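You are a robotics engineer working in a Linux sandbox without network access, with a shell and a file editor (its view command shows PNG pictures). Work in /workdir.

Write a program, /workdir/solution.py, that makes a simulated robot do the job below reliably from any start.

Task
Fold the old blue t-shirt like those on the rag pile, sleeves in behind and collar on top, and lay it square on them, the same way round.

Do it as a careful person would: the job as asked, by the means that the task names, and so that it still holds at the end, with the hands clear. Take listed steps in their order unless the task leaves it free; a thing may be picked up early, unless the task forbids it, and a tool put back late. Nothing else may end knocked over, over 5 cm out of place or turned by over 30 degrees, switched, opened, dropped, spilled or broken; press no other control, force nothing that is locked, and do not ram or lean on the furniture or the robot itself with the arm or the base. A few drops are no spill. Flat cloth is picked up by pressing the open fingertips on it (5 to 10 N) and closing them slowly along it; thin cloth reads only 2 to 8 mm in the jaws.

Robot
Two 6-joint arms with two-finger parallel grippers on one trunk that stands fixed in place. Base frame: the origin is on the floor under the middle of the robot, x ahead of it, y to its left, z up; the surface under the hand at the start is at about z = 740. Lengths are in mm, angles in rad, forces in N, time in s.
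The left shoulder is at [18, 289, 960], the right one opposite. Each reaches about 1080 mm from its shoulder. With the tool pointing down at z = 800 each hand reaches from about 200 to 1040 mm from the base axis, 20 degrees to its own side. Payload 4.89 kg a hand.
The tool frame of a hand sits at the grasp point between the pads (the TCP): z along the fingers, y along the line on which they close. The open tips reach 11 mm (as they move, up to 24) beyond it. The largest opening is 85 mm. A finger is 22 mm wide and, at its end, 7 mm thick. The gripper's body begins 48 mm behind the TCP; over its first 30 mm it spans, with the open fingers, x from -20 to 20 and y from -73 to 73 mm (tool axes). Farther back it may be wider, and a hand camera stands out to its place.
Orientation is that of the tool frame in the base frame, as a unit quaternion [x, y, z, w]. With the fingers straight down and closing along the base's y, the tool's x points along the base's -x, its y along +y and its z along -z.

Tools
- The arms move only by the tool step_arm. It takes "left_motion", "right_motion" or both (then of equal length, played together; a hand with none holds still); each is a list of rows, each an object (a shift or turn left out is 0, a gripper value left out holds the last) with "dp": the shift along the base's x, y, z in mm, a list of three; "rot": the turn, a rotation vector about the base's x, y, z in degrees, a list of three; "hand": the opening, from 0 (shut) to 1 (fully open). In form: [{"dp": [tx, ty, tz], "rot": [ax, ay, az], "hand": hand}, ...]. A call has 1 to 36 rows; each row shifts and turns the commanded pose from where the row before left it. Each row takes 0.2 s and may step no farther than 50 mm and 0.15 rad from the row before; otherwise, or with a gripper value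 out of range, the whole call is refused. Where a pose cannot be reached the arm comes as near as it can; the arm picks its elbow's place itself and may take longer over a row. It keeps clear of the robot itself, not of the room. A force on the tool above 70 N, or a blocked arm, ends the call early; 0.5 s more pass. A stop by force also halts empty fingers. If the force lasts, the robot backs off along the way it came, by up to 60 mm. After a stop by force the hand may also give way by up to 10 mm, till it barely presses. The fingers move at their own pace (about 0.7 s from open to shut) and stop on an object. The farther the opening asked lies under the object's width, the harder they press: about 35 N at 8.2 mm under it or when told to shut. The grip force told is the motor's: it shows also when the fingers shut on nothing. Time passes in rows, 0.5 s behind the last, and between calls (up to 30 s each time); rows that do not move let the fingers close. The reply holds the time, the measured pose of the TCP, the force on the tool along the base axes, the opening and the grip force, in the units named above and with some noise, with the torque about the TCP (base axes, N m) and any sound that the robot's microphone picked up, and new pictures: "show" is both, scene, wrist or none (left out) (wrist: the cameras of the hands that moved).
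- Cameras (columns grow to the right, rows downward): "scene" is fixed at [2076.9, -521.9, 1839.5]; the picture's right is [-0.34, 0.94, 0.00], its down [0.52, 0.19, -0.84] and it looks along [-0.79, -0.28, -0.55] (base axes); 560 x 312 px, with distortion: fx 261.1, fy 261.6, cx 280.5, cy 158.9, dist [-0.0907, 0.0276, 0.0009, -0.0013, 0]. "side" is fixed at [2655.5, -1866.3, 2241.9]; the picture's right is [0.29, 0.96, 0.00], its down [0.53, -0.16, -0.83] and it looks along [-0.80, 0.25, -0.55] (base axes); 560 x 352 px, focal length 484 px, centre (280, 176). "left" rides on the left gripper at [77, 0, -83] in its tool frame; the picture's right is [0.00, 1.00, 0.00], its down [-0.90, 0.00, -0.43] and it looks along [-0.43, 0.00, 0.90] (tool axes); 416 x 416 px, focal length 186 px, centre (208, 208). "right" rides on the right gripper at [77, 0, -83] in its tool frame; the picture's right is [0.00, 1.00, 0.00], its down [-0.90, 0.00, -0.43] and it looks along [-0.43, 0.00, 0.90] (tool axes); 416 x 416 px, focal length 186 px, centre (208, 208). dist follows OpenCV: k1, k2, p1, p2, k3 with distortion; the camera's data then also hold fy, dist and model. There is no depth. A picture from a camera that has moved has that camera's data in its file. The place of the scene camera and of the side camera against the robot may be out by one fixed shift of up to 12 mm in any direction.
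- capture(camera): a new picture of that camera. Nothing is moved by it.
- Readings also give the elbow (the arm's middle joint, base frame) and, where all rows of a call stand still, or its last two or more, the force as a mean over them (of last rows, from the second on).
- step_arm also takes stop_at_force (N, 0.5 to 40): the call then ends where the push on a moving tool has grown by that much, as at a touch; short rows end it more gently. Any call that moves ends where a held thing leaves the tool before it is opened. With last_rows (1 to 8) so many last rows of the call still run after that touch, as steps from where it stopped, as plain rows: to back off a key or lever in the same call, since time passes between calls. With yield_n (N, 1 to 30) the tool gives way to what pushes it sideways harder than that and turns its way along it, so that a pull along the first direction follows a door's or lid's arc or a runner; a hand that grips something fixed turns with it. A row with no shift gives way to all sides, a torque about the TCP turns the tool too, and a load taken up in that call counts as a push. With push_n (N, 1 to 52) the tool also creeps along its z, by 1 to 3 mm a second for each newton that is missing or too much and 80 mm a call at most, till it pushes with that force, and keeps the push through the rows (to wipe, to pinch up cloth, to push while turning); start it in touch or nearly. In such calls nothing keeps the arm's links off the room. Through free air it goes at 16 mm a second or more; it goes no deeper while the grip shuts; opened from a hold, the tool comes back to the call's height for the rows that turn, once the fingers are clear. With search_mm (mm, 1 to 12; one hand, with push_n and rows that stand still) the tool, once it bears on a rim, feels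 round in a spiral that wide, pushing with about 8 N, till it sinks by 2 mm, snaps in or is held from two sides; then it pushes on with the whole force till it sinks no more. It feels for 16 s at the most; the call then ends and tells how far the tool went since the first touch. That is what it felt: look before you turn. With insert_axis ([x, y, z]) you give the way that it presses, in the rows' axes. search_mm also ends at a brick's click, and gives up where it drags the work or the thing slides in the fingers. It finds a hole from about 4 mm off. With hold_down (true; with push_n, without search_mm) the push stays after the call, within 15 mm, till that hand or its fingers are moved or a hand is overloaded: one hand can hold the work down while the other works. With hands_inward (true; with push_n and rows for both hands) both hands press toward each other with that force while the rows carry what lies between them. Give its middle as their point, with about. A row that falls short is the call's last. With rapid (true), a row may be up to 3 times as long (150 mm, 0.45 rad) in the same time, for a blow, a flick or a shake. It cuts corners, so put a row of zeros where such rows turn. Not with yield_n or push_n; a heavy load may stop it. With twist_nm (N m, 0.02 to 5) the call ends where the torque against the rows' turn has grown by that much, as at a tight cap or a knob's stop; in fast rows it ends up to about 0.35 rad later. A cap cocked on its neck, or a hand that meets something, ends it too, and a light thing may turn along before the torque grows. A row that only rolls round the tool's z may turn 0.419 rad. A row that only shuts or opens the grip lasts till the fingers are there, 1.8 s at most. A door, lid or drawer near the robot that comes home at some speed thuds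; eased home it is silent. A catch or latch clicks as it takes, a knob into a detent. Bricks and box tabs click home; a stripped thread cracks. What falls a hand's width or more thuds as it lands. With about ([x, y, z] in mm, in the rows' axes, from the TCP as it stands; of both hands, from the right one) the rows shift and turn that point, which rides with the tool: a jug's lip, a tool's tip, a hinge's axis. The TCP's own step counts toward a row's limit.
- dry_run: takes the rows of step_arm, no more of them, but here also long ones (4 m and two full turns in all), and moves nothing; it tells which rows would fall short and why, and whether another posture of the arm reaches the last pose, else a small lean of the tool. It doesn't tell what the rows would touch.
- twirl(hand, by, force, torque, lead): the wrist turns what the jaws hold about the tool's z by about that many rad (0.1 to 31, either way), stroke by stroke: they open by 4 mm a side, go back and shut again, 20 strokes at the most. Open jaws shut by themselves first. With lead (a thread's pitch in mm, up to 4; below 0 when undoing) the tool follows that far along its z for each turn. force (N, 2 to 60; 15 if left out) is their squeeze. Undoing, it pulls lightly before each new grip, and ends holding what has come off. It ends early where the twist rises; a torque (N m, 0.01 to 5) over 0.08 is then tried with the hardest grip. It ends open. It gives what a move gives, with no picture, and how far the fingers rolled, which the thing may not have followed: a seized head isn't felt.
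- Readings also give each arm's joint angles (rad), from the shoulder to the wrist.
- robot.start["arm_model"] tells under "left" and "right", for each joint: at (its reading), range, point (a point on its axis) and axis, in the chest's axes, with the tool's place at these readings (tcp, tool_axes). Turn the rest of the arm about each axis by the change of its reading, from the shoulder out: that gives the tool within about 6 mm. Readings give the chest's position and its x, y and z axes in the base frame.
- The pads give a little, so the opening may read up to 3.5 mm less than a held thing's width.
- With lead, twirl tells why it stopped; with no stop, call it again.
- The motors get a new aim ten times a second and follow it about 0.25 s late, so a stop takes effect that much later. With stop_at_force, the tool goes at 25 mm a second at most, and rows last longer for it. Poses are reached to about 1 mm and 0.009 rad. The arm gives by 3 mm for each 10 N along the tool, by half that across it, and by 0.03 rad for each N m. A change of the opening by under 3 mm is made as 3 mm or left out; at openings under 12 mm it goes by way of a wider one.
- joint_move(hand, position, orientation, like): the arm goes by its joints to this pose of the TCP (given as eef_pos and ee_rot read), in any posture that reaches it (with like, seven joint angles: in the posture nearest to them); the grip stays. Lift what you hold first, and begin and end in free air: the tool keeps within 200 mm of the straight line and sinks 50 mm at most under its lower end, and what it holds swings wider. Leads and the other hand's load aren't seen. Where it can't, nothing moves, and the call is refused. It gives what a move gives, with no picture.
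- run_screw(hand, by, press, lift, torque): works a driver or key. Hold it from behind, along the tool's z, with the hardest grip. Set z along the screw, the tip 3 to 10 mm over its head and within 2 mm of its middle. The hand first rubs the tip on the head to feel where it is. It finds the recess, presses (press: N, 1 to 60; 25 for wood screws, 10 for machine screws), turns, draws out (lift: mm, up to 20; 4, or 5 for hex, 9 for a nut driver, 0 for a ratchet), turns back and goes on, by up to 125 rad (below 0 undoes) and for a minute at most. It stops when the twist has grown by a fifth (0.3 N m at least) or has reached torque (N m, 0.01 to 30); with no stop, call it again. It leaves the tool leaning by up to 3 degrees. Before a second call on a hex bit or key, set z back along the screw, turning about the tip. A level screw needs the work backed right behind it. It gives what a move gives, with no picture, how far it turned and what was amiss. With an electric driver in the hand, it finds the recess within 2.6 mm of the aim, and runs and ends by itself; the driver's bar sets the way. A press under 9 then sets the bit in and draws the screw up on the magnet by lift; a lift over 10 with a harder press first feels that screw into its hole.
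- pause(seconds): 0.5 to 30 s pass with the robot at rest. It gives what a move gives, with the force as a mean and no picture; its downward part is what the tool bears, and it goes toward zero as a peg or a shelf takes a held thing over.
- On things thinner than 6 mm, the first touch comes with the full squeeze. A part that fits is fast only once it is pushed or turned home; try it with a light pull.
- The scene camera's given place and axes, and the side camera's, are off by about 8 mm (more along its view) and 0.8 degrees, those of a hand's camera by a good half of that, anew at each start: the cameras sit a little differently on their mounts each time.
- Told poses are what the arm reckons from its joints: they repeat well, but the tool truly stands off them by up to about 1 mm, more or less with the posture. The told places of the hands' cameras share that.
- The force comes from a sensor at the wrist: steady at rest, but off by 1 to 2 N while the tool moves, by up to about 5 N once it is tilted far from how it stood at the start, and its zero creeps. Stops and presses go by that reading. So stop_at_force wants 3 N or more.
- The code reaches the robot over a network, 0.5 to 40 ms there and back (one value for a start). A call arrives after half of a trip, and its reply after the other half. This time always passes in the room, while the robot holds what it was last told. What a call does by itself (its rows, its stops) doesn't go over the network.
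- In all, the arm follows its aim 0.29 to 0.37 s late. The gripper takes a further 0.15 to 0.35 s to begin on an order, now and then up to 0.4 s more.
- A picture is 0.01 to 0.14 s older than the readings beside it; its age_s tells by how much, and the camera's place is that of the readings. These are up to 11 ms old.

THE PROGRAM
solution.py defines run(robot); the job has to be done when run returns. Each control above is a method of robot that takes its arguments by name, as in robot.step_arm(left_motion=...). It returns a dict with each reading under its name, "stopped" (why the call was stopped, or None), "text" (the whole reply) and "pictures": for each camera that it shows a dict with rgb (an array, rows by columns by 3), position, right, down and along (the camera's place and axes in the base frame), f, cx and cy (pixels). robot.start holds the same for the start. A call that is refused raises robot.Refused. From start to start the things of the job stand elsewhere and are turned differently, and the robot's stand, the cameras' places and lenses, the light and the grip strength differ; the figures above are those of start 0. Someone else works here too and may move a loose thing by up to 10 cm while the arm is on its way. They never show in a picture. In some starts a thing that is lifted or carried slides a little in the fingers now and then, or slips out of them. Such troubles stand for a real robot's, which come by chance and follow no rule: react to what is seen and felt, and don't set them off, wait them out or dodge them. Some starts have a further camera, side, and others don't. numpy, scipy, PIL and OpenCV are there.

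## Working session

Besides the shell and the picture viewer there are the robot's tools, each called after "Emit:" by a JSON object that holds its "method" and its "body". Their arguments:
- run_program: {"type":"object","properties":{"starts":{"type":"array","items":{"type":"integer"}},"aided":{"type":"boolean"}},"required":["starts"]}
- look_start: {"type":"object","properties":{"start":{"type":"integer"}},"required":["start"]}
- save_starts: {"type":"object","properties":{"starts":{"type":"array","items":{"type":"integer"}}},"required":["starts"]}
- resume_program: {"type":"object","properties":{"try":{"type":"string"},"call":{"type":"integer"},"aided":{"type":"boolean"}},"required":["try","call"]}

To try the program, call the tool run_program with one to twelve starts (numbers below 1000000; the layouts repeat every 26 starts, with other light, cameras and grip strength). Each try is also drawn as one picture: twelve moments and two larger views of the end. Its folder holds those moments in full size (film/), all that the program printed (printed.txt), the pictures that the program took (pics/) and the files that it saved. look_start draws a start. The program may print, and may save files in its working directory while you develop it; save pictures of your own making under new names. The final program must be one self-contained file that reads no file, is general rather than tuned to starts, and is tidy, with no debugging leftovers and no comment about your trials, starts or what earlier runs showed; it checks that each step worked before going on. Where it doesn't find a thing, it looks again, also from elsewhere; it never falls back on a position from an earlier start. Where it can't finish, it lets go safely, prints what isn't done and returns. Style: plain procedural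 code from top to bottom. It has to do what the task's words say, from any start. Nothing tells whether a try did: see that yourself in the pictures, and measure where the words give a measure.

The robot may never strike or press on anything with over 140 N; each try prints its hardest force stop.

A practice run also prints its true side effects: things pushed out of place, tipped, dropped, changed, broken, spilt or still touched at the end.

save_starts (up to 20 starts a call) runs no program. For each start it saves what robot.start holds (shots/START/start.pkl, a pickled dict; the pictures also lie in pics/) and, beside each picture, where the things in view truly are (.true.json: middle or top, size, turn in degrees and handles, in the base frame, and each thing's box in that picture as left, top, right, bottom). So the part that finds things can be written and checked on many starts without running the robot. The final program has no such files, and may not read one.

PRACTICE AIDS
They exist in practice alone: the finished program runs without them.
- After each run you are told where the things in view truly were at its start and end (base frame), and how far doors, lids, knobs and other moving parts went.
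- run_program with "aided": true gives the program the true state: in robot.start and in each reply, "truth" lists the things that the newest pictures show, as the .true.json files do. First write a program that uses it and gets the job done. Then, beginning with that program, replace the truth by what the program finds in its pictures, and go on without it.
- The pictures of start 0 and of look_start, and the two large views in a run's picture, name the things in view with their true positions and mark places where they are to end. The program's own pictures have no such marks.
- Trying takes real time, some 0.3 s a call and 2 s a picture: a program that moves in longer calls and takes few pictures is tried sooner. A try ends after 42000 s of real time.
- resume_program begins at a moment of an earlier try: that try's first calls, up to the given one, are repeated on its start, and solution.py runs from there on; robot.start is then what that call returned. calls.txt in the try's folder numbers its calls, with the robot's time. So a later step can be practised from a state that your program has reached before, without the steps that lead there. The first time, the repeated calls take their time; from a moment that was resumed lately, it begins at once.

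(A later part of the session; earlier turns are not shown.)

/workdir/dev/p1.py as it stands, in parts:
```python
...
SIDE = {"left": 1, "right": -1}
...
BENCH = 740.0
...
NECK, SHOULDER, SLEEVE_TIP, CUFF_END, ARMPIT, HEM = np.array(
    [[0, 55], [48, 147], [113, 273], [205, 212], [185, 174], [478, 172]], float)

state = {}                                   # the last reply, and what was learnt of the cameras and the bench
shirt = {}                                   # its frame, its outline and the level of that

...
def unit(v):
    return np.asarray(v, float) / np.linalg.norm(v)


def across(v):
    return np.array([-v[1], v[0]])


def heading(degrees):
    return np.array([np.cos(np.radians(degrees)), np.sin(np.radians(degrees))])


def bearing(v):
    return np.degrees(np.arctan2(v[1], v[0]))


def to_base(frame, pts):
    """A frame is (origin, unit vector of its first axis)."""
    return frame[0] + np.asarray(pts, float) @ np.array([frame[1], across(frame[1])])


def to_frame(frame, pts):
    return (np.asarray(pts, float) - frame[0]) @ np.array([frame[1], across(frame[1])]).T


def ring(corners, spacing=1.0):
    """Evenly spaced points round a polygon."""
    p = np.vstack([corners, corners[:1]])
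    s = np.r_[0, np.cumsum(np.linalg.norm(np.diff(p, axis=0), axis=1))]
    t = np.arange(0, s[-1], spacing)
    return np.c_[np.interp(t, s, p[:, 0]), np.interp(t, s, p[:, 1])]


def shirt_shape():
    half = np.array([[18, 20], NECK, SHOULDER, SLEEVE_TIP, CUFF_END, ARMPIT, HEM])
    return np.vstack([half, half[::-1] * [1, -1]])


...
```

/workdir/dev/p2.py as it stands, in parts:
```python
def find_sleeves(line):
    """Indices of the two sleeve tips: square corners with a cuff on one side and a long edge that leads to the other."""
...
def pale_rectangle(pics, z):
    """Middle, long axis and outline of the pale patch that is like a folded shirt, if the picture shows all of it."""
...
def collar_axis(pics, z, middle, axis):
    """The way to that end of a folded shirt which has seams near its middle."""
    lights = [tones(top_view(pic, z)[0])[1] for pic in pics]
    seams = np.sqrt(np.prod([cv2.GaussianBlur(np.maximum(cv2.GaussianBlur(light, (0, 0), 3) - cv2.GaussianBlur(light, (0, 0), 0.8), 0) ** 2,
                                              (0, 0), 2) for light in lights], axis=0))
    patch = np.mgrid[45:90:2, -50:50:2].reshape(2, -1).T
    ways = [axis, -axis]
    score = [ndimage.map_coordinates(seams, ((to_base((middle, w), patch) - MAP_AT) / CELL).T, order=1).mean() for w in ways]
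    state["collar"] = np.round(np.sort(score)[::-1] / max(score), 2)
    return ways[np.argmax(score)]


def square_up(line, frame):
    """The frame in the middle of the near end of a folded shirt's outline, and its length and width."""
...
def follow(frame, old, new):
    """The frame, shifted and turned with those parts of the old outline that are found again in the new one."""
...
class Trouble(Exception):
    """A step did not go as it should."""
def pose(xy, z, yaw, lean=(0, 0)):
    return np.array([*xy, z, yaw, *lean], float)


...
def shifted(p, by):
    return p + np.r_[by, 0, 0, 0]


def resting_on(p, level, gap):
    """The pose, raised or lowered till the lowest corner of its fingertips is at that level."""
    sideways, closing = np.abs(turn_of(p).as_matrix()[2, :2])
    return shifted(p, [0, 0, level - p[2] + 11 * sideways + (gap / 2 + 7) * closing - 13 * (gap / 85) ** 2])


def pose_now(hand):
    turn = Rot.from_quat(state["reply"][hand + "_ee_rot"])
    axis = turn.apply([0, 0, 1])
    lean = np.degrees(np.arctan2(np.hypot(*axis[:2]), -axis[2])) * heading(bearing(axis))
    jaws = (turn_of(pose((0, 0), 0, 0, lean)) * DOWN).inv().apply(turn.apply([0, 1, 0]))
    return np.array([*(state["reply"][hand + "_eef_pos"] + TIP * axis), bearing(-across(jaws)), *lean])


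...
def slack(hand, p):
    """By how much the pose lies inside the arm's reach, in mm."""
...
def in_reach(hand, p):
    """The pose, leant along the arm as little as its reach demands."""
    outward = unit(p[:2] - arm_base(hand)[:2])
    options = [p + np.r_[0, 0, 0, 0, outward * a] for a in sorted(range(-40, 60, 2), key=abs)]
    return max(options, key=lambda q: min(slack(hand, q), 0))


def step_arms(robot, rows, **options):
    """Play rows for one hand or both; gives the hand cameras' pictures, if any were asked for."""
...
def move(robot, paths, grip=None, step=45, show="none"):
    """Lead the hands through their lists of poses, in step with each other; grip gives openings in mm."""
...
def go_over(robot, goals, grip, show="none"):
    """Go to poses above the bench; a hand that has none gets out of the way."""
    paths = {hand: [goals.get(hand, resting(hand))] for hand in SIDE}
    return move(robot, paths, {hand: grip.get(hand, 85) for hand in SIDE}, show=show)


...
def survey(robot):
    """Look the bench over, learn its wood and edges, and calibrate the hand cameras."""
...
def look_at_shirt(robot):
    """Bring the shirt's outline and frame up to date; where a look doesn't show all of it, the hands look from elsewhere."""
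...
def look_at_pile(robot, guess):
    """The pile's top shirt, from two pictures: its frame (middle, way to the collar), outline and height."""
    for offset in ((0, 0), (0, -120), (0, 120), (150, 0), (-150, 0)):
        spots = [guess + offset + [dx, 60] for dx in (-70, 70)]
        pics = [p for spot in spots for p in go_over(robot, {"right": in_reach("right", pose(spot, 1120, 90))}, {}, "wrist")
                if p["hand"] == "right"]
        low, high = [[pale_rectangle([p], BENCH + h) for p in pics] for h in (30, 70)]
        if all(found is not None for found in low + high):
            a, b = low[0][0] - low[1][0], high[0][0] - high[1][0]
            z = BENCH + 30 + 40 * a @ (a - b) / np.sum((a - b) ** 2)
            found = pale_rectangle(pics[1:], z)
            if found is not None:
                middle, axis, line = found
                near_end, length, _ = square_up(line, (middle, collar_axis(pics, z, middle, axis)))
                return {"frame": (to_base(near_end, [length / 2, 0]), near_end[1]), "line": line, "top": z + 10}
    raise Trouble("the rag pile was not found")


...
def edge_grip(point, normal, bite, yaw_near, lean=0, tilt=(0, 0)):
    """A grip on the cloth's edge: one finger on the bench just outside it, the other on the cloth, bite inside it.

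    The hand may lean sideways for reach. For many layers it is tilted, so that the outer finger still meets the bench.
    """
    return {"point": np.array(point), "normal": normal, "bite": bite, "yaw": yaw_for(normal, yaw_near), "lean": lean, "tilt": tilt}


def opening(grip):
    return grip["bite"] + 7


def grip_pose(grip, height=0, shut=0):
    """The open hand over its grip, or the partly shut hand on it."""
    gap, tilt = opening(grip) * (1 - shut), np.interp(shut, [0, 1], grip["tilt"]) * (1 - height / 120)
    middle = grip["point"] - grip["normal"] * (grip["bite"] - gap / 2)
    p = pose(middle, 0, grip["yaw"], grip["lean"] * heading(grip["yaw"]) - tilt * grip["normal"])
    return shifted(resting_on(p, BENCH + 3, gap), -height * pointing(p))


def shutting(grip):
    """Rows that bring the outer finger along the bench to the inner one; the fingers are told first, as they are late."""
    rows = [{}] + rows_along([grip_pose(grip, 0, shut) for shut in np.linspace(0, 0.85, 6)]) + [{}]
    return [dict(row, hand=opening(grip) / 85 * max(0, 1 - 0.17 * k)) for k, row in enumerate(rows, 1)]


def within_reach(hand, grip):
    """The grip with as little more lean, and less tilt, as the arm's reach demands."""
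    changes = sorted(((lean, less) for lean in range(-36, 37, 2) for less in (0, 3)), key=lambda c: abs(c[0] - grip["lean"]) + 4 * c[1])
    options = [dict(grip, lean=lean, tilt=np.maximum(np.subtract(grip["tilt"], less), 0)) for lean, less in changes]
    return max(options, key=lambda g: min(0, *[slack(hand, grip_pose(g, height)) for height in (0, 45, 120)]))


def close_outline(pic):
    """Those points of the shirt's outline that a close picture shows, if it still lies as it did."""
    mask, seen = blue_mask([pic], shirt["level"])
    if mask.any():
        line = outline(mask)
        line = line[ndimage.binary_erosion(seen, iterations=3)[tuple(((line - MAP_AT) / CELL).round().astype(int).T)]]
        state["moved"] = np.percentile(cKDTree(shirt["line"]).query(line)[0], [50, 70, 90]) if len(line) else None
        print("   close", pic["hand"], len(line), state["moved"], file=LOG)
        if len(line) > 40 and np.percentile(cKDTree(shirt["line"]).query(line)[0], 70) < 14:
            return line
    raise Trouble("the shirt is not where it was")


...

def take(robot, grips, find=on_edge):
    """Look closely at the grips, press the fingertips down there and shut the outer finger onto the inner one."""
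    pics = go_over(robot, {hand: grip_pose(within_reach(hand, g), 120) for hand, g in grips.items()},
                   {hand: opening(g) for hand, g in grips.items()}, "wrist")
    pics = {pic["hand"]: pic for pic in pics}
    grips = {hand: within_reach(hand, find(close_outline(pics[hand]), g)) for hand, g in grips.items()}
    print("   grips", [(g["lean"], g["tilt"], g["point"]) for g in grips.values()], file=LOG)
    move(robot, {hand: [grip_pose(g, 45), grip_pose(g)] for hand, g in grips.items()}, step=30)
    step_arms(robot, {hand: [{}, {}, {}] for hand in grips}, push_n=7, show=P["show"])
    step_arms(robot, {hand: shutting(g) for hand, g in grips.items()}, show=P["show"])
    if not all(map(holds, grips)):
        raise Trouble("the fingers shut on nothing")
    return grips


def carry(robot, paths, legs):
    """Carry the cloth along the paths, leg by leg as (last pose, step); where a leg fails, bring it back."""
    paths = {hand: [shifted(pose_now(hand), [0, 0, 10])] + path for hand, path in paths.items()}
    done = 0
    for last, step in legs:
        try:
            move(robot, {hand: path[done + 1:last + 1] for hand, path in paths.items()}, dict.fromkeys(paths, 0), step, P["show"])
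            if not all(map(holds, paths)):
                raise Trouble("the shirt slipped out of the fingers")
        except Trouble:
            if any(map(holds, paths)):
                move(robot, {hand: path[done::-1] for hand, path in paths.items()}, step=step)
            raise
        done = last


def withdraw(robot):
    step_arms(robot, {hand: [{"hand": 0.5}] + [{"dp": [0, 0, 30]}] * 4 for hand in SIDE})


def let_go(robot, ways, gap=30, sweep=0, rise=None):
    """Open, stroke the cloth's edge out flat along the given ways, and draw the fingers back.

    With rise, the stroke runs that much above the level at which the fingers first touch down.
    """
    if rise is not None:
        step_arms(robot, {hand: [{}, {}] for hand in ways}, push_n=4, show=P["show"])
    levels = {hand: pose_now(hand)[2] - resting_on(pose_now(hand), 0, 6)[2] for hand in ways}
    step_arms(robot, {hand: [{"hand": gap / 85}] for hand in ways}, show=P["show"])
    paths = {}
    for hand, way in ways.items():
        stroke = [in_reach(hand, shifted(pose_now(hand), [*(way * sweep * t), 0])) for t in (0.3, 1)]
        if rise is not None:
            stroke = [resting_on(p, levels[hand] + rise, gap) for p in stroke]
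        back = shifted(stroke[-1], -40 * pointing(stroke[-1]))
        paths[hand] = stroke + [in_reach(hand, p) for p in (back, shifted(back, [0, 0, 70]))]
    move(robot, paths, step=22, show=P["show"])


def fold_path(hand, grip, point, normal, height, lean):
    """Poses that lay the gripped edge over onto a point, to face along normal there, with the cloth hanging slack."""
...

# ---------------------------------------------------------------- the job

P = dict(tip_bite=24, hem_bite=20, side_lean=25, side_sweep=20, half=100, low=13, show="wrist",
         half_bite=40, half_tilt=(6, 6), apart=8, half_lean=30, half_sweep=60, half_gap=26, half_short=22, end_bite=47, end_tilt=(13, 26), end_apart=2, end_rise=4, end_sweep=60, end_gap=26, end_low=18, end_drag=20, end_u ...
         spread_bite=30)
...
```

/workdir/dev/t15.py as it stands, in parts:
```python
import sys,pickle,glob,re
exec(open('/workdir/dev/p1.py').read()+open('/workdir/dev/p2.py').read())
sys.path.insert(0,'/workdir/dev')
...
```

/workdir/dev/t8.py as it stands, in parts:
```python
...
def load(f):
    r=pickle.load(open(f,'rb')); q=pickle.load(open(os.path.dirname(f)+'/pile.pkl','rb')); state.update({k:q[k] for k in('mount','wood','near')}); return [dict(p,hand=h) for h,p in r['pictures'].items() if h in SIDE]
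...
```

View /workdir/dev/m.png

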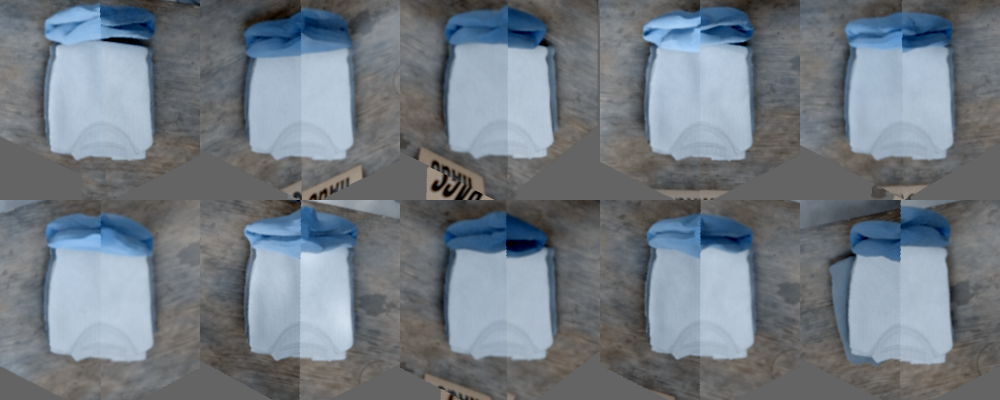

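```bash
cd /workdir && cp dev/p2.py dev/p2_020pre.py && python3 - <<'E'
s=open('dev/p1.py').read()+open('dev/p2.py').read()
def rep(a,b,n=1):
    global s
    assert s.count(a)>=1,a
    if n: assert s.count(a)==n,(a,s.count(a))
    s=s.replace(a,b)
def between(a,b,new):
    global s
    i=s.index(a); j=s.index(b,i) if b else len(s); s=s[:i]+new+s[j:]
rep('''    state["collar"] = np.round(np.sort(score)[::-1] / max(score), 2)\n''','')
rep('''        state["moved"] = np.percentile(cKDTree(shirt["line"]).query(line)[0], [50, 70, 90]) if len(line) else None
        print("   close", pic["hand"], len(line), state["moved"], file=LOG)
''','')
rep('''    print("   grips", [(g["lean"], g["tilt"], g["point"]) for g in grips.values()], file=LOG)\n''','')
rep(', show=P["show"]','',0)
rep("for less in (0, 3))","for less in (0, 3, 5))")
rep('''state = {}                                   # the last reply, and what was learnt of the cameras and the bench
''','''HALF_WIDTH = 103.0                           # from the shirt's middle to the folds of its sides
GRIP_ACROSS = 76.0                           # from its middle to the two grips on an end

state = {}                                   # the last reply, the way carried, and what was learnt of cameras and bench
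''')
rep('''    low, high = [[pale''','''    low, high = [[pale''')
rep('''            found = pale_rectangle(pics[1:], z)
            if found is not None:
''','''            found = pale_rectangle(pics[1:], z)
            if found is not None and BENCH < z < BENCH + 150 and np.linalg.norm(a + (b - a) * (z - BENCH - 30) / 40) < 8:
''')
between('def take(robot','def withdraw','''def take(robot, grips, find=on_edge):
    """Look closely at the grips, press the fingertips down there and shut the outer finger onto the inner one."""
    pics = go_over(robot, {hand: grip_pose(within_reach(hand, g), 120) for hand, g in grips.items()},
                   {hand: opening(g) for hand, g in grips.items()}, "wrist")
    pics = {pic["hand"]: pic for pic in pics}
    grips = {hand: within_reach(hand, find(close_outline(pics[hand]), g)) for hand, g in grips.items()}
    move(robot, {hand: [grip_pose(g, 45), grip_pose(g)] for hand, g in grips.items()}, step=30)
    step_arms(robot, {hand: [{}, {}, {}] for hand in grips}, push_n=7)
    step_arms(robot, {hand: shutting(g) for hand, g in grips.items()})
    if not all(map(holds, grips)):
        raise Trouble("the fingers shut on nothing")
    state["trail"] = {hand: [shifted(pose_now(hand), [0, 0, 10])] for hand in grips}
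    return grips


def carry(robot, paths, step, show="none"):
    """Carry the cloth on along the paths; where that fails, bring it back to where it was taken."""
    try:
        pics = move(robot, paths, dict.fromkeys(paths, 0), step, show)
        if not all(map(holds, paths)):
            raise Trouble("the shirt slipped out of the fingers")
    except Trouble:
        if any(map(holds, paths)):
            move(robot, state["trail"], step=step)
        raise
    state["trail"] = {hand: path[::-1] + state["trail"][hand] for hand, path in paths.items()}
    return pics


''')
rep("def let_go(robot, ways, gap=30, sweep=0, rise=None):","def let_go(robot, ways, gap, sweep=0, rise=None):")
between('# ---------------------------------------------------------------- the job',None,'''# ---------------------------------------------------------------- spreading the shirt

def laying_path(frame, hand):
    """From high over the hem's place down to the shoulder's, drawing the hanging shirt toward the robot."""
    side = SIDE[hand]
    return [pose(to_base(frame, [u, 180 * side]), BENCH + h, bearing(frame[1]) - 90 * side, frame[1] * lean)
            for u, h, lean in ((477, 458, 45), (503, 425, 50), (278, 175, 50), (128, 45, 50), (78, 15, 50))]


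def choose_place(pile):
    """Where to spread the shirt: on the bench, with room for a hand beside the pile and behind the hem, and well in reach."""
    shape, tree = ring(shirt_shape(), 8), cKDTree(pile["line"])

    def has_room(frame):
        pts = to_base(frame, shape)
        return (pts[:, 0].min() > state["near"] + 12 and to_base(frame, [HEM[0], 0])[0] < state["far"] - 85
                and tree.query(pts)[0].min() > 50 and np.abs(to_frame(pile["frame"], pts)).max(1).min() > 100)

    def ease(frame):
        at_hem = [slack(hand, grip_pose(dict(grip, lean=20))) for hand, grip in hem_grips(frame, HEM[0] + 14).items()]
        at_collar = [slack(hand, laying_path(frame, hand)[-1]) + 20 for hand in SIDE]
        return min(at_hem + at_collar) - abs(bearing(frame[1]))

    rows = [[(np.array([x, y]), heading(turn)) for y in range(20, 300, 4)] for x in range(360, 500, 4) for turn in range(0, -15, -2)]
    places = list(filter(None, (next(filter(has_room, row), None) for row in rows)))
    if not places:
        raise Trouble("there is no room to spread the shirt")
    return max(places, key=ease)


def lies_flat(place):
    model = ring(shirt_shape(), 6)
    gap = cKDTree(shirt["line"]).query(to_base(shirt["frame"], model))[0]
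    return gap[np.abs(model[:, 1]) < 180].max() < 26 and gap.max() < 60 and shirt["frame"][1] @ place[1] > 0.9


def spread(robot, place):
    """Lift the shirt by the upper edges of its sleeves and lay it down on its front."""
    line = shirt["line"]
    tips = find_sleeves(line)
    if tips is None:
        raise Trouble("the sleeves were not found")
    edges = []
    for tip, way in zip(tips, (1, -1)):
        before, point, after = line[(tip + way * 110 + np.array([-20, 0, 20])) % len(line)]
        edges.append((point, -across(unit(after - before))))
    edges.sort(key=lambda edge: -edge[0][1])
    take(robot, {hand: edge_grip(*edge, 30, -90 * side) for (hand, side), edge in zip(SIDE.items(), edges)})
    paths = {}
    for hand, side in SIDE.items():
        raised = pose(to_base(place, [250, 160 * side]), BENCH + 290, bearing(place[1]) - 90 * side)
        paths[hand] = [shifted(pose_now(hand), [0, 0, 45])] + [in_reach(hand, p) for p in [raised] + laying_path(place, hand)]
    carry(robot, {hand: path[:3] for hand, path in paths.items()}, 40)
    carry(robot, {hand: path[3:] for hand, path in paths.items()}, 35)
    let_go(robot, dict.fromkeys(SIDE, -place[1]), 34)
    shirt.update(frame=place, line=to_base(place, ring(shirt_shape())))


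# ---------------------------------------------------------------- folding it

def side_of(hand):
    """The outline as (along, outward) on that hand's side."""
    return to_frame(shirt["frame"], shirt["line"]) * [1, SIDE[hand]]


def fold_in(robot, hand, point, normal, bite, goal, find=on_edge):
    """Take the shirt's edge at a point and lay it where the goal is mirrored in the line of the fold; all as (along, outward)."""
    frame, flip = shirt["frame"], np.array([1, SIDE[hand]])
    grip = take(robot, {hand: edge_grip(to_base(frame, point * flip), to_base((0, frame[1]), normal * flip), bite, 0)}, find)[hand]
    path = fold_path(hand, grip, to_base(frame, [goal[0], 2 * HALF_WIDTH - goal[1]] * flip),
                     to_base((0, frame[1]), normal * flip * [1, -1]), 13, 25)
    carry(robot, {hand: path}, 30)
    let_go(robot, {hand: -SIDE[hand] * across(frame[1])}, 28, sweep=20)


def sleeve_is_in(hand):
    along, out = side_of(hand).T
    return out[along < 200].max(initial=0) < 175


def fold_sleeve(robot, hand):
    edge, normal = side_of(hand), unit([-0.2, 1])
    edge = edge[edge[:, 0] < 230]
    tip = edge[edge @ normal > (edge @ normal).max() - 2].mean(0)
    fold_in(robot, hand, tip, normal, 24, tip + 4 * normal)


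def flank_is_in(hand):
    along, out = side_of(hand).T
    return out[along > 300].max(initial=0) < 135


def fold_flank(robot, hand):
    fold_in(robot, hand, HEM - [35, 0], np.array([0, 1]), 20, HEM - [17, 0], on_hem_corner)


def end_grips(frame, u, way, bite, tilt, apart):
    """Grips on an end of the folded shirt, near its corners, with the wrists leaning apart."""
    return {hand: edge_grip(to_base(frame, [u, GRIP_ACROSS * side]), way * frame[1], bite, -90 * side, apart, tilt)
            for hand, side in SIDE.items()}


def hem_grips(frame, u):
    return end_grips(frame, u, 1, bite=40, tilt=(6, 6), apart=8)


def folded_shape(expected_length):
    """Frame, length and width of the shirt, if it is as long and wide as the folds so far should have left it."""
    frame, length, width = square_up(shirt["line"], shirt["frame"])
    if abs(length - expected_length) > 50 or abs(width - 2 * HALF_WIDTH) > 50:
        raise Trouble(f"the shirt lies out of shape, {length:.0f} by {width:.0f} mm")
    return frame, length, width


def is_halved():
    return np.ptp(to_frame(shirt["frame"], shirt["line"])[:, 0]) < 290


def fold_half(robot):
    """Fold the hem onto the shoulders."""
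    frame, length, width = folded_shape(HEM[0])
    grips = take(robot, hem_grips(frame, length - 8))
    paths = {hand: fold_path(hand, grips[hand], to_base(frame, [22, GRIP_ACROSS * side]), -frame[1], 20, 30) for hand, side in SIDE.items()}
    carry(robot, {hand: path[:2] for hand, path in paths.items()}, 35)
    carry(robot, {hand: path[2:] for hand, path in paths.items()}, 35)
    let_go(robot, dict.fromkeys(SIDE, -frame[1]), 26, sweep=60)
    shirt.update(frame=frame, line=to_base(frame, ring(np.array([[0, 1], [0, -1], [1, -1], [1, 1]]) * [length / 2, width / 2])))


# ---------------------------------------------------------------- laying it on the pile

def over(frame, hand, u, z):
    """The pose of one of the two hands that hold the folded shirt's end."""
    side = SIDE[hand]
    return in_reach(hand, pose(to_base(frame, [u, GRIP_ACROSS * side]), z, bearing(frame[1]) - 90 * side, -2 * side * across(frame[1])))


def check_pile(pics, pile):
    """Follow the pile, if the pictures show that it has been moved."""
    found = pale_rectangle(pics, pile["top"] - 10)
    if found is not None:
        frame = follow(pile["frame"], pile["line"], found[2])
        line = to_base(frame, to_frame(pile["frame"], pile["line"]))
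        if np.linalg.norm(line - pile["line"], axis=1).max() > 15:
            pile.update(frame=frame, line=line)


def is_on(pile):
    return np.linalg.norm(shirt["line"].mean(0) - pile["frame"][0]) < 120


def turn_onto_pile(robot, pile):
    """Lift the folded shirt by its open end and draw it over the pile, so that it comes to lie collar up."""
    frame, length, _ = folded_shape(HEM[0] / 2)
    pile.update(look_at_pile(robot, pile["frame"][0]))
    take(robot, end_grips(frame, 8, -1, bite=47, tilt=(13, 26), apart=2))
    held = {hand: to_frame(frame, pose_now(hand)[:2])[0] for hand in SIDE}
    hang, first, top = length - np.mean(list(held.values())), -length / 2 - 20, pile["top"]
    carry(robot, {hand: [over(frame, hand, u + 0.4 * hang, BENCH + 0.55 * hang), over(frame, hand, u + 0.7 * hang, top + hang + 25)]
                  for hand, u in held.items()}, 35)
    check_pile(carry(robot, {hand: [over(pile["frame"], hand, first, top + hang + 25)] for hand in SIDE}, 35, "wrist"), pile)
    paths = {}
    for hand, u in held.items():
        last = length / 2 - u + 2
        way = ((first, hang + 25), (first, hang - 10), (first + 0.4 * hang, 0.75 * hang), (last - 0.25 * hang, 0.3 * hang), (last, 0))
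        paths[hand] = [over(pile["frame"], hand, along, top + height) for along, height in way]
        paths[hand][-1] = resting_on(paths[hand][-1], top + 18, 6)
    carry(robot, {hand: path[:2] for hand, path in paths.items()}, 35)
    carry(robot, {hand: path[2:] for hand, path in paths.items()}, 28)
    let_go(robot, dict.fromkeys(SIDE, pile["frame"][1]), 26, sweep=60, rise=4)
    shirt.update(frame=pile["frame"], line=pile["line"], level=top + 12)


def off_edges(pile):
    """How far the worst of the shirt's four edges lies from that of the pile."""
    own, other = to_frame(pile["frame"], shirt["line"]), to_frame(pile["frame"], pile["line"])
    return np.abs([own.min(0) - other.min(0), own.max(0) - other.max(0)]).max()


# ---------------------------------------------------------------- the job

def work(robot, what, is_done, step, *args):
    """Take a step and look at the shirt again, till that part of the job is done."""
    for _ in range(3):
        if is_done(*args):
            return
        try:
            step(robot, *args)
        except Trouble as trouble:
            print(f"While {what}: {trouble}.")
            withdraw(robot)
        look_at_shirt(robot)
    if not is_done(*args):
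        raise Trouble(f"{what} did not work")


def do_job(robot):
    survey(robot)
    pile = look_at_pile(robot, np.array([580.0, -370.0]))
    place = choose_place(pile)
    shirt.update(frame=place, line=to_base(place, ring(shirt_shape())), level=BENCH + 4)
    look_at_shirt(robot)
    work(robot, "spreading the shirt", lies_flat, spread, place)
    for hand in SIDE:
        work(robot, f"folding the {hand} sleeve in", sleeve_is_in, fold_sleeve, hand)
        work(robot, f"folding the {hand} side in", flank_is_in, fold_flank, hand)
    work(robot, "folding the shirt in half", is_halved, fold_half)
    work(robot, "laying the shirt on the pile", is_on, turn_onto_pile, pile)
    print(f"The shirt lies folded on the pile, within {off_edges(pile):.0f} mm of its edges.")


def run(robot):
    state.update(reply=robot.start, mount={hand: np.zeros(6) for hand in SIDE}, wood={})
    try:
        do_job(robot)
    except Trouble as trouble:
        print(f"The job is not done: {trouble}.")
        withdraw(robot)
''')
open('dev/final.py','w').write(s)
E
cat > dev/hook2.py <<'E'


# ================================================================ development only
import os, re, time, pickle, traceback, sys
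np.set_printoptions(precision=1, suppress=True, linewidth=250)
START = int(re.search(r"start(\d+)", os.getcwd()).group(1)) if "start" in os.getcwd() else 0
LOG = open("log.txt", "w") if "runs" in os.getcwd() else sys.stdout
T0 = time.time(); N = [0]
import builtins; _print = builtins.print
def print(*a, **k):
    _print(*a, **k)
    if "file" not in k: _print("!!", *a, file=LOG, flush=True)
def note(tag, *a):
    print("##", tag, *[np.round(x, 2) if isinstance(x, float) else (x[0].round(1), round(float(bearing(x[1])), 1)) if isinstance(x, tuple) else x for x in a], file=LOG, flush=True)
    pickle.dump(dict(N[-1], mount=state["mount"], wood=state["wood"], near=state["near"], far=state.get("far"), shirt=dict(shirt), pile=state.get("pile")), open(tag + ".pkl", "wb"))
def after(name, f):
    old = globals()[name]
    def new(*a, **k):
        r = old(*a, **k); f(r, *a); return r
    globals()[name] = new
after("choose_place", lambda r, p: (state.update(pile=p), note("pile", p["frame"], p["top"], "[0] near", state["near"], state["far"], "place", r)))
after("look_at_pile", lambda r, *a: "pile" in state and note("pile2", r["frame"], r["top"], "[0]"))
after("lies_flat", lambda r, p: r and note("flat", shirt["frame"]))
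after("folded_shape", lambda r, L: note("strip" if L > 300 else "packet", *r))
after("check_pile", lambda r, pics, p: print("   pile now", p["frame"], file=LOG))
after("take", lambda r, *a: print("   grips", [(g["lean"], g["tilt"], g["point"]) for g in r.values()], file=LOG))
after("flank_is_in", lambda r, h: print("   flank?", [int(side_of(h)[np.abs(side_of(h)[:, 0] - u) < 25, 1].max(initial=0)) for u in range(50, 470, 50)], file=LOG))
after("off_edges", lambda r, p: note("final", to_frame(p["frame"], shirt["line"]).min(0), to_frame(p["frame"], shirt["line"]).max(0)))
class Spy:
    def __init__(self, r): self.r = r; self.start = r.start; self.Refused = r.Refused
    def __getattr__(self, k): return getattr(self.r, k)
    def step_arm(self, **k):
        want = k.get("show", "none")
        who = [f.name for f in traceback.extract_stack() if f.name not in ("step_arm", "step_arms", "move", "go_over", "<module>", "<listcomp>", "fold_in", "new")][-2:]
        if want == "none" and who[0] in VERBOSE: k["show"] = "wrist"
        r = self.r.step_arm(**k); N[0] += 1
        extra = [l[:170] for l in r["text"].split("\n") if l.strip() and not l.startswith(("clock", "left_", "right_", "chest", "left joints", "right joints", "truth"))]
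        print(N[0], "/".join(who), f"t={r['clock']:.1f} real={time.time() - T0:.0f}", *[f"{h[0]}{np.round(r[h + '_eef_pos']).astype(int).tolist()} F{r[h + '_force'][2]} gap{r[h + '_finger_gap']} g{r[h + '_grip_force']:.0f}" for h in SIDE if h + "_motion" in k], r["stopped"] or "", *extra, file=LOG, flush=True)
        if r["pictures"]:
            N[1:] = [r]; pickle.dump(r, open(f"c{N[0]:03d}.pkl", "wb"))
        return r
VERBOSE = ("spread", "fold_sleeve", "fold_flank", "fold_half", "turn_onto_pile", "nudge")
_run = run
def run(robot):
    try: _run(Spy(robot))
    except Exception as e:
        traceback.print_exc(file=LOG); LOG.flush(); print("FAILED", e)
E
cat > dev/mk.sh <<'E'
cd /workdir; cat dev/final.py dev/hook2.py $1 > solution.py; python3 -c "import ast;ast.parse(open('solution.py').read())"; python3 -m pyflakes solution.py 2>/dev/null; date
E
sh dev/mk.sh; grep -n 'P\[\|LOG\|note(' dev/final.py; wc dev/final.py; awk 'length>140' dev/final.py | wc -l; cat dev/mock.py | head -50
```

```text
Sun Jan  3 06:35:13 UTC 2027
  783  4872 36948 dev/final.py
0
# kinematic dry run of the motion code with no pictures
import sys; sys.path.insert(0,'/workdir/dev')
exec(open('/workdir/solution.py').read())
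class M:
    def __init__(s):
        s.start=pickle.load(open('/workdir/shots/3/start.pkl','rb')); s.r={k:v for k,v in s.start.items() if k!='pictures'}; s.r['pictures']={}; s.r['stopped']=None; s.rows=0
    def step_arm(s,**k):
        for h in SIDE:
            rows=k.get(h+'_motion',[]); assert len(rows)<=36
            for row in rows:
                assert np.linalg.norm(row.get('dp',[0]))<=50 and np.linalg.norm(row.get('rot',[0]))<=8.59,row
                s.r[h+'_eef_pos']=(np.array(s.r[h+'_eef_pos'])+row.get('dp',0)).tolist(); s.r[h+'_ee_rot']=(Rot.from_rotvec(row.get('rot',[0,0,0]),degrees=True)*Rot.from_quat(s.r[h+'_ee_rot'])).as_quat().tolist()
        state['reply']=s.r
        print(len(k.get('left_motion',k.get('right_motion'))),*[f"{h[0]}{pose_now(h).round().astype(int).tolist()} {slack(h,pose_now(h)):.0f}" for h in SIDE if h+'_motion' in k])
        return s.r
if __name__=='__main__':
    m=M(); state.update(reply=m.r,near=285); P.update(variant(int(sys.argv[1])))
    fr=(np.array([400.,40]),heading(-4)); pile={'frame':(np.array([603.,-465]),heading(-5)),'top':802}
    for h in SIDE: fold_side(m,fr,h)
    print('half'); fold_half(m,fr,478); print('turn'); turn_onto_pile(m,fr,244,pile)
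```

```bash
cd /workdir && cat > dev/mock.py <<'E'
# kinematic run of dev/final.py with the pictures of a recorded try
import sys,pickle,traceback
exec(open('/workdir/dev/final.py').read())
d='/workdir/runs/'+sys.argv[1]; L=[l.split() for l in open(d+'/log.txt') if l.split()[0].isdigit()]
keep=[int(l[0]) for i,l in enumerate(L) if l[1].endswith(('survey','look_at_pile','look_at_shirt')) or (l[1].endswith('/take') and L[i-1][1]!=l[1]) or (l[1]=='turn_onto_pile/carry' and L[i-1][1]==l[1] and L[i-2][1]!=l[1])]
class M:
    class Refused(Exception): pass
    def __init__(s):
        s.start=pickle.load(open(f'/workdir/shots/{int(sys.argv[1].split("start")[1])%26}/start.pkl','rb')); s.r={k:v for k,v in s.start.items() if k!='pictures'}; s.r['stopped']=None; s.start['pictures']={}
    def step_arm(s,**k):
        for h in SIDE:
            rows=k.get(h+'_motion',[]); assert len(rows)<=36
            for row in rows:
                assert np.linalg.norm(row.get('dp',[0]))<=50 and np.linalg.norm(row.get('rot',[0]))<=8.59,row
                s.r[h+'_eef_pos']=(np.array(s.r[h+'_eef_pos'])+row.get('dp',0)).tolist(); s.r[h+'_ee_rot']=(Rot.from_rotvec(row.get('rot',[0,0,0]),degrees=True)*Rot.from_quat(s.r[h+'_ee_rot'])).as_quat().tolist()
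        s.r['pictures']=pickle.load(open(f'{d}/c{keep.pop(0):03d}.pkl','rb'))['pictures'] if k.get('show')=='wrist' else {}
        state['reply']=s.r; who=[f.name for f in traceback.extract_stack() if f.name not in ("step_arm","step_arms","move","go_over","<module>","<listcomp>","fold_in")][-2:]
        low=min(slack(h,pose_now(h)) for h in SIDE)
        if low<0 or who[0] in sys.argv[2:]: print('/'.join(who),len(k.get('left_motion',k.get('right_motion'))),*[f"{h[0]}{pose_now(h).round().astype(int).tolist()} {slack(h,pose_now(h)):.0f}" for h in SIDE if h+'_motion' in k])
        return s.r
run(M())
E
python3 dev/mock.py 019_start37 turn_onto_pile; python3 dev/mock.py 019_start44; python3 dev/mock.py 018_start28
```

```text
turn_onto_pile/look_at_pile 9 l[500, 440, 980, -45, 0, 0] 168 r[580, -383, 1120, 90, 0, 0] 223
turn_onto_pile/look_at_pile 4 l[500, 440, 980, -45, 0, 0] 168 r[720, -383, 1120, 90, 0, 0] 116
turn_onto_pile/take 12 l[438, 99, 858, -92, 0, -2] 218 r[434, -61, 858, 88, 0, 2] 240
turn_onto_pile/take 5 l[442, 95, 746, -92, 13, -2] 179 r[440, -57, 746, 88, 13, 2] 206
turn_onto_pile/take 3 l[442, 95, 746, -92, 13, -2] 179 r[440, -57, 746, 88, 13, 2] 206
turn_onto_pile/take 7 l[465, 94, 748, -92, 24, -3] 160 r[463, -58, 748, 88, 24, 1] 190
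turn_onto_pile/carry 10 l[599, 91, 1015, -92, 0, -2] 205 r[596, -61, 1015, 88, 0, 2] 195
turn_onto_pile/carry 15 l[489, -418, 1015, -70, 8, -16] 7 r[541, -561, 1015, 110, -1, 2] 234
turn_onto_pile/carry 3 l[489, -418, 980, -70, 7, -14] 9 r[541, -561, 980, 110, -1, 2] 234
turn_onto_pile/carry 12 l[691, -346, 821, -70, 11, -14] 1 r[740, -489, 818, 110, -1, 2] 222
turn_onto_pile/let_go 2 l[691, -346, 821, -70, 11, -14] 1 r[740, -489, 818, 110, -1, 2] 222
turn_onto_pile/let_go 1 l[691, -346, 821, -70, 11, -14] 1 r[740, -489, 818, 110, -1, 2] 222
turn_onto_pile/let_go 9 l[737, -313, 934, -70, 15, -19] 2 r[797, -470, 930, 110, -1, 2] 136
The shirt lies folded on the pile, within 16 mm of its edges.
The shirt lies folded on the pile, within 20 mm of its edges.
The shirt lies folded on the pile, within 7 mm of its edges.
```

Emit:
{"method": "run_program", "body": {"starts": [80,98,48,43,31,60], "aided": true}}

```text
start 80: the program ran to its end; ended at 178 s after 70 calls; force stops 0; side effects: none; picture: runs/020_start80/film.png
truly, at the start (base frame, mm): blue t-shirt middle [493.0, 92.0, 753.0], its own corners (two of the hem, then the upper outer ends) [[387.0, 183.0, 742.0], [475.0, 35.0, 741.0], [665.0, 32.0, 741.0], [414.0, 307.0, 742.0]], the middle of its top edge [598.0, 205.0, 758.0], 44% lying open; knee pad middle [800.0, 605.0, 775.0], turned -82.0 degrees; folded white t-shirt middle [455.0, -304.0, 792.0], turned -83.0 degrees; folded green t-shirt middle [461.0, -305.0, 771.0], turned -81.0 degrees; folded grey t-shirt middle [466.0, -299.0, 750.0], turned -84.0 degrees; cardboard sign middle [766.0, -285.0, 772.0], turned -90.0 degrees
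truly, at the end (base frame, mm): blue t-shirt middle [441.0, -309.0, 815.0], its own corners (two of the hem, then the upper outer ends) [[557.0, -262.0, 816.0], [538.0, -349.0, 820.0], [438.0, -258.0, 812.0], [467.0, -357.0, 816.0]], the middle of its top edge [545.0, -293.0, 816.0], 26% lying open; folded white t-shirt middle [455.0, -304.0, 792.0], turned -83.0 degrees; cardboard sign middle [766.0, -285.0, 772.0], turned -90.0 degrees; folded green t-shirt middle [461.0, -305.0, 771.0], turned -81.0 degrees; folded grey t-shirt middle [466.0, -299.0, 750.0], turned -84.0 degrees
The shirt lies folded on the pile, within 11 mm of its edges.

start 98: the program ran to its end; ended at 172 s after 63 calls; force stops 0; side effects: none; picture: runs/020_start98/film.png
truly, at the start (base frame, mm): blue t-shirt middle [652.0, -83.0, 753.0], its own corners (two of the hem, then the upper outer ends) [[575.0, 34.0, 742.0], [618.0, -133.0, 741.0], [800.0, -189.0, 741.0], [637.0, 145.0, 742.0]], the middle of its top edge [785.0, -4.0, 758.0], 44% lying open; folded white t-shirt middle [619.0, -331.0, 792.0], turned -95.0 degrees; folded green t-shirt middle [621.0, -340.0, 771.0], turned -93.0 degrees; folded grey t-shirt middle [627.0, -337.0, 750.0], turned -96.0 degrees
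truly, at the end (base frame, mm): blue t-shirt middle [685.0, 76.0, 747.0], its own corners (two of the hem, then the upper outer ends) [[893.0, 98.0, 775.0], [925.0, -2.0, 762.0], [587.0, 138.0, 761.0], [558.0, 50.0, 750.0]], the middle of its top edge [471.0, 107.0, 742.0], 54% lying open
While folding the left side in: the fingers shut on nothing.
While folding the shirt in half: the shirt's edge is not where it was.
While folding the shirt in half: the shirt's edge is not where it was.
While folding the shirt in half: the shirt's edge is not where it was.
The job is not done: folding the shirt in half did not work.

start 48: the program ran to its end; ended at 172 s after 70 calls; force stops 0; side effects: none; picture: runs/020_start48/film.png
truly, at the start (base frame, mm): blue t-shirt middle [475.0, 55.0, 753.0], its own corners (two of the hem, then the upper outer ends) [[398.0, 173.0, 742.0], [441.0, 5.0, 741.0], [622.0, -52.0, 741.0], [461.0, 283.0, 742.0]], the middle of its top edge [608.0, 133.0, 758.0], 44% lying open; folded white t-shirt middle [560.0, -294.0, 792.0], turned -98.0 degrees; folded green t-shirt middle [562.0, -306.0, 771.0], turned -96.0 degrees; folded grey t-shirt middle [568.0, -303.0, 750.0], turned -99.0 degrees; cardboard sign middle [816.0, -335.0, 772.0], turned -90.0 degrees
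truly, at the end (base frame, mm): blue t-shirt middle [543.0, -291.0, 813.0], its own corners (two of the hem, then the upper outer ends) [[671.0, -255.0, 812.0], [648.0, -358.0, 819.0], [560.0, -263.0, 807.0], [561.0, -347.0, 818.0]], the middle of its top edge [656.0, -305.0, 809.0], 28% lying open; folded white t-shirt middle [560.0, -294.0, 792.0], turned -98.0 degrees; folded green t-shirt middle [562.0, -306.0, 771.0], turned -96.0 degrees; folded grey t-shirt middle [568.0, -303.0, 750.0], turned -99.0 degrees; cardboard sign middle [816.0, -335.0, 772.0], turned -90.0 degrees
The shirt lies folded on the pile, within 14 mm of its edges.

start 43: the program ran to its end; ended at 175 s after 70 calls; force stops 0; side effects: none; picture: runs/020_start43/film.png
truly, at the start (base frame, mm): blue t-shirt middle [536.0, 6.0, 753.0], its own corners (two of the hem, then the upper outer ends) [[531.0, 147.0, 742.0], [481.0, -19.0, 741.0], [608.0, -161.0, 741.0], [642.0, 210.0, 742.0]], the middle of its top edge [691.0, 5.0, 758.0], 44% lying open; folded white t-shirt middle [617.0, -338.0, 792.0], turned -110.0 degrees; folded green t-shirt middle [616.0, -347.0, 771.0], turned -109.0 degrees; folded grey t-shirt middle [624.0, -341.0, 750.0], turned -112.0 degrees; cardboard sign middle [866.0, -335.0, 772.0], turned -90.0 degrees; knee pad middle [900.0, 555.0, 775.0], turned -82.0 degrees
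truly, at the end (base frame, mm): blue t-shirt middle [601.0, -333.0, 815.0], its own corners (two of the hem, then the upper outer ends) [[724.0, -344.0, 828.0], [693.0, -399.0, 821.0], [620.0, -295.0, 807.0], [597.0, -383.0, 817.0]], the middle of its top edge [698.0, -371.0, 813.0], 27% lying open; folded white t-shirt middle [617.0, -338.0, 792.0], turned -110.0 degrees; folded green t-shirt middle [616.0, -347.0, 771.0], turned -109.0 degrees; folded grey t-shirt middle [624.0, -341.0, 750.0], turned -112.0 degrees
The shirt lies folded on the pile, within 7 mm of its edges.

start 31: the program ran to its end; ended at 180 s after 72 calls; force stops 0; side effects: none; picture: runs/020_start31/film.png
truly, at the start (base frame, mm): blue t-shirt middle [541.0, -32.0, 753.0], its own corners (two of the hem, then the upper outer ends) [[465.0, 86.0, 742.0], [506.0, -82.0, 741.0], [687.0, -139.0, 741.0], [527.0, 197.0, 742.0]], the middle of its top edge [674.0, 46.0, 758.0], 44% lying open; folded white t-shirt middle [538.0, -470.0, 792.0], turned -64.0 degrees; folded green t-shirt middle [544.0, -476.0, 771.0], turned -63.0 degrees; folded grey t-shirt middle [547.0, -468.0, 750.0], turned -66.0 degrees; cardboard sign middle [816.0, -435.0, 772.0], turned -90.0 degrees
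truly, at the end (base frame, mm): blue t-shirt middle [529.0, -473.0, 814.0], its own corners (two of the hem, then the upper outer ends) [[611.0, -369.0, 834.0], [667.0, -472.0, 818.0], [521.0, -413.0, 814.0], [568.0, -522.0, 823.0]], the middle of its top edge [617.0, -444.0, 835.0], 28% lying open; folded white t-shirt middle [538.0, -470.0, 792.0], turned -64.0 degrees; folded green t-shirt middle [544.0, -476.0, 771.0], turned -63.0 degrees; folded grey t-shirt middle [547.0, -468.0, 750.0], turned -66.0 degrees; cardboard sign middle [816.0, -435.0, 772.0], turned -90.0 degrees
The shirt lies folded on the pile, within 12 mm of its edges.

start 60: the program ran to its end; ended at 188 s after 74 calls; force stops 0; side effects: none; picture: runs/020_start60/film.png
truly, at the start (base frame, mm): blue t-shirt middle [581.0, 114.0, 753.0], its own corners (two of the hem, then the upper outer ends) [[569.0, 254.0, 742.0], [528.0, 86.0, 741.0], [661.0, -49.0, 741.0], [676.0, 323.0, 742.0]], the middle of its top edge [736.0, 121.0, 758.0], 44% lying open; folded white t-shirt middle [628.0, -234.0, 792.0], turned -117.0 degrees; folded green t-shirt middle [627.0, -238.0, 771.0], turned -115.0 degrees; folded grey t-shirt middle [634.0, -234.0, 750.0], turned -118.0 degrees; cardboard sign middle [865.0, -285.0, 772.0], turned -90.0 degrees
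truly, at the end (base frame, mm): blue t-shirt middle [619.0, -230.0, 815.0], its own corners (two of the hem, then the upper outer ends) [[740.0, -240.0, 822.0], [709.0, -327.0, 816.0], [652.0, -187.0, 810.0], [606.0, -289.0, 817.0]], the middle of its top edge [713.0, -277.0, 815.0], 28% lying open; folded white t-shirt middle [628.0, -234.0, 792.0], turned -117.0 degrees; folded green t-shirt middle [627.0, -238.0, 771.0], turned -115.0 degrees; folded grey t-shirt middle [634.0, -234.0, 750.0], turned -118.0 degrees; cardboard sign middle [865.0, -285.0, 772.0], turned -90.0 degrees
The shirt lies folded on the pile, within 12 mm of its edges.
```

```bash
cd /workdir; python3 dev/stages.py 020 2.2; sed -n '/^## flat/,$p' runs/020_start98/log.txt | grep -v 'let_go' | cut -c1-150 | sed 's/real=[0-9]* //; s/array//g' | sed -n '8,70p'
```

```text
23 work/look_at_shirt t=63.1 l[620, 188, 1134] F-0.2 gap85.2 g0 r[620, -34, 1134] F-0.1 gap85.2 g0 
   flank? [105, 106, 104, 103, 106, 109, 116, 124, 141]
24 fold_flank/take t=67.3 l[915, 212, 886] F0.3 gap26.8 g0 r[500, -439, 1004] F0.2 gap85.2 g0 
25 fold_flank/take t=69.1 l[918, 180, 769] F6.6 gap27.2 g1 
26 fold_flank/take t=70.4 l[918, 180, 769] F6.6 gap27.2 g1 
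27 fold_flank/take t=72.8 l[918, 169, 769] F4.0 gap0.0 g0 
!! While folding the left side in: the fingers shut on nothing.
28 work/withdraw t=76.4 l[918, 169, 886] F-0.1 gap42.0 g0 r[500, -439, 1124] F-0.7 gap43.2 g0 
29 work/look_at_shirt t=80.0 l[620, 139, 1134] F-0.2 gap85.2 g0 r[620, -80, 1134] F-0.9 gap85.2 g0 
   flank? [105, 106, 104, 104, 107, 111, 115, 120, 145]
30 fold_flank/take t=83.5 l[916, 213, 885] F0.3 gap26.4 g0 r[500, -440, 1004] F0.1 gap85.2 g0 
31 fold_flank/take t=85.3 l[925, 175, 769] F5.8 gap26.8 g0 
32 fold_flank/take t=86.6 l[925, 176, 769] F8.5 gap26.8 g1 
33 fold_flank/take t=89.0 l[922, 165, 769] F6.3 gap2.8 g11 
   grips [(0, ([0, 0]), ([926.2, 182.1]))]
34 fold_flank/carry t=91.1 l[914, 92, 778] F0.5 gap2.8 g10 
37 work/look_at_shirt t=98.8 l[619, 141, 1134] F0.3 gap85.2 g0 r[620, -79, 1134] F-0.2 gap85.2 g0 
   flank? [105, 106, 105, 103, 103, 101, 96, 88, 79]
38 fold_sleeve/take t=102.9 l[500, 441, 1005] F0.3 gap85.2 g0 r[546, -167, 885] F0.0 gap31.6 g0 
39 fold_sleeve/take t=104.8 r[545, -166, 766] F2.6 gap31.2 g0 
40 fold_sleeve/take t=106.0 r[545, -166, 765] F6.9 gap31.6 g1 
41 fold_sleeve/take t=108.4 r[549, -153, 766] F5.2 gap3.2 g5 
   grips [(0, ([0, 0]), ([ 542. , -174.3]))]
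42 fold_sleeve/carry t=113.1 r[588, 139, 775] F0.3 gap3.2 g4 
45 work/look_at_shirt t=120.7 l[619, 131, 1135] F-0.4 gap85.2 g0 r[620, -90, 1134] F-0.4 gap85.2 g0 
   flank? [102, 104, 107, 114, 116, 121, 128, 135, 158]
46 fold_flank/take t=125.2 l[500, 440, 1003] F0.3 gap85.2 g0 r[870, -116, 887] F0.0 gap26.8 g0 
47 fold_flank/take t=127.2 r[862, -100, 767] F5.8 gap27.2 g0 
48 fold_flank/take t=128.4 r[862, -100, 767] F6.6 gap27.2 g0 
49 fold_flank/take t=130.9 r[868, -91, 767] F2.8 gap2.8 g37 
   grips [(0, ([0, 0]), ([ 858.4, -105.8]))]
50 fold_flank/carry t=134.0 r[899, -4, 777] F0.3 gap2.4 g37 
53 work/look_at_shirt t=140.9 l[621, 172, 1134] F0.1 gap85.2 g0 r[619, -47, 1134] F0.4 gap85.2 g0 
   flank? [101, 106, 108, 111, 113, 115, 114, 114, 111]
## strip (([453.6, 116.7]), -10.5) 504.99 207.86
54 fold_half/take t=143.9 l[945, 175, 874] F0.2 gap47.2 g0 r[905, -85, 880] F0.4 gap47.2 g0  left hand out of reach, approached as far as th
!! While folding the shirt in half: the shirt's edge is not where it was.
55 work/withdraw t=145.7 l[943, 175, 894] F-0.1 gap42.4 g0 r[905, -85, 911] F-0.4 gap42.4 g0  left hand out of reach, approached as far as t
56 work/look_at_shirt t=149.1 l[621, 180, 1133] F-0.3 gap85.2 g0 r[621, -39, 1134] F0.2 gap85.2 g0 
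## strip (([453.7, 116.8]), -10.4) 504.26 207.83
57 fold_half/take t=153.1 l[946, 177, 873] F-0.4 gap47.2 g0 r[904, -84, 882] F0.5 gap47.2 g0  left hand out of reach, approached as far as t
!! While folding the shirt in half: the shirt's edge is not where it was.
58 work/withdraw t=155.2 l[944, 177, 893] F-0.3 gap42.4 g0 r[904, -84, 911] F0.5 gap43.2 g0  left hand out of reach, approached as far as th
59 work/look_at_shirt t=158.7 l[620, 181, 1134] F-0.5 gap84.8 g0 r[621, -39, 1134] F0.3 gap85.2 g0 
## strip (([453.7, 116.8]), -10.4) 504.37 207.71
60 fold_half/take t=162.7 l[946, 176, 873] F-0.4 gap46.8 g0 r[903, -83, 882] F-0.5 gap47.2 g0  left hand out of reach, approached as far as 
!! While folding the shirt in half: the shirt's edge is not where it was.
61 work/withdraw t=165.1 l[944, 176, 893] F-0.5 gap42.8 g0 r[904, -83, 911] F0.8 gap42.4 g0  left hand out of reach, approached as far as th
62 work/look_at_shirt t=168.5 l[620, 181, 1134] F-0.4 gap85.2 g0 r[621, -40, 1134] F0.2 gap85.2 g0 
!! The job is not done: folding the shirt in half did not work.
63 run/withdraw t=171.8 l[619, 181, 1255] F-0.6 gap43.2 g0 r[620, -40, 1255] F-0.3 gap42.8 g0 
```

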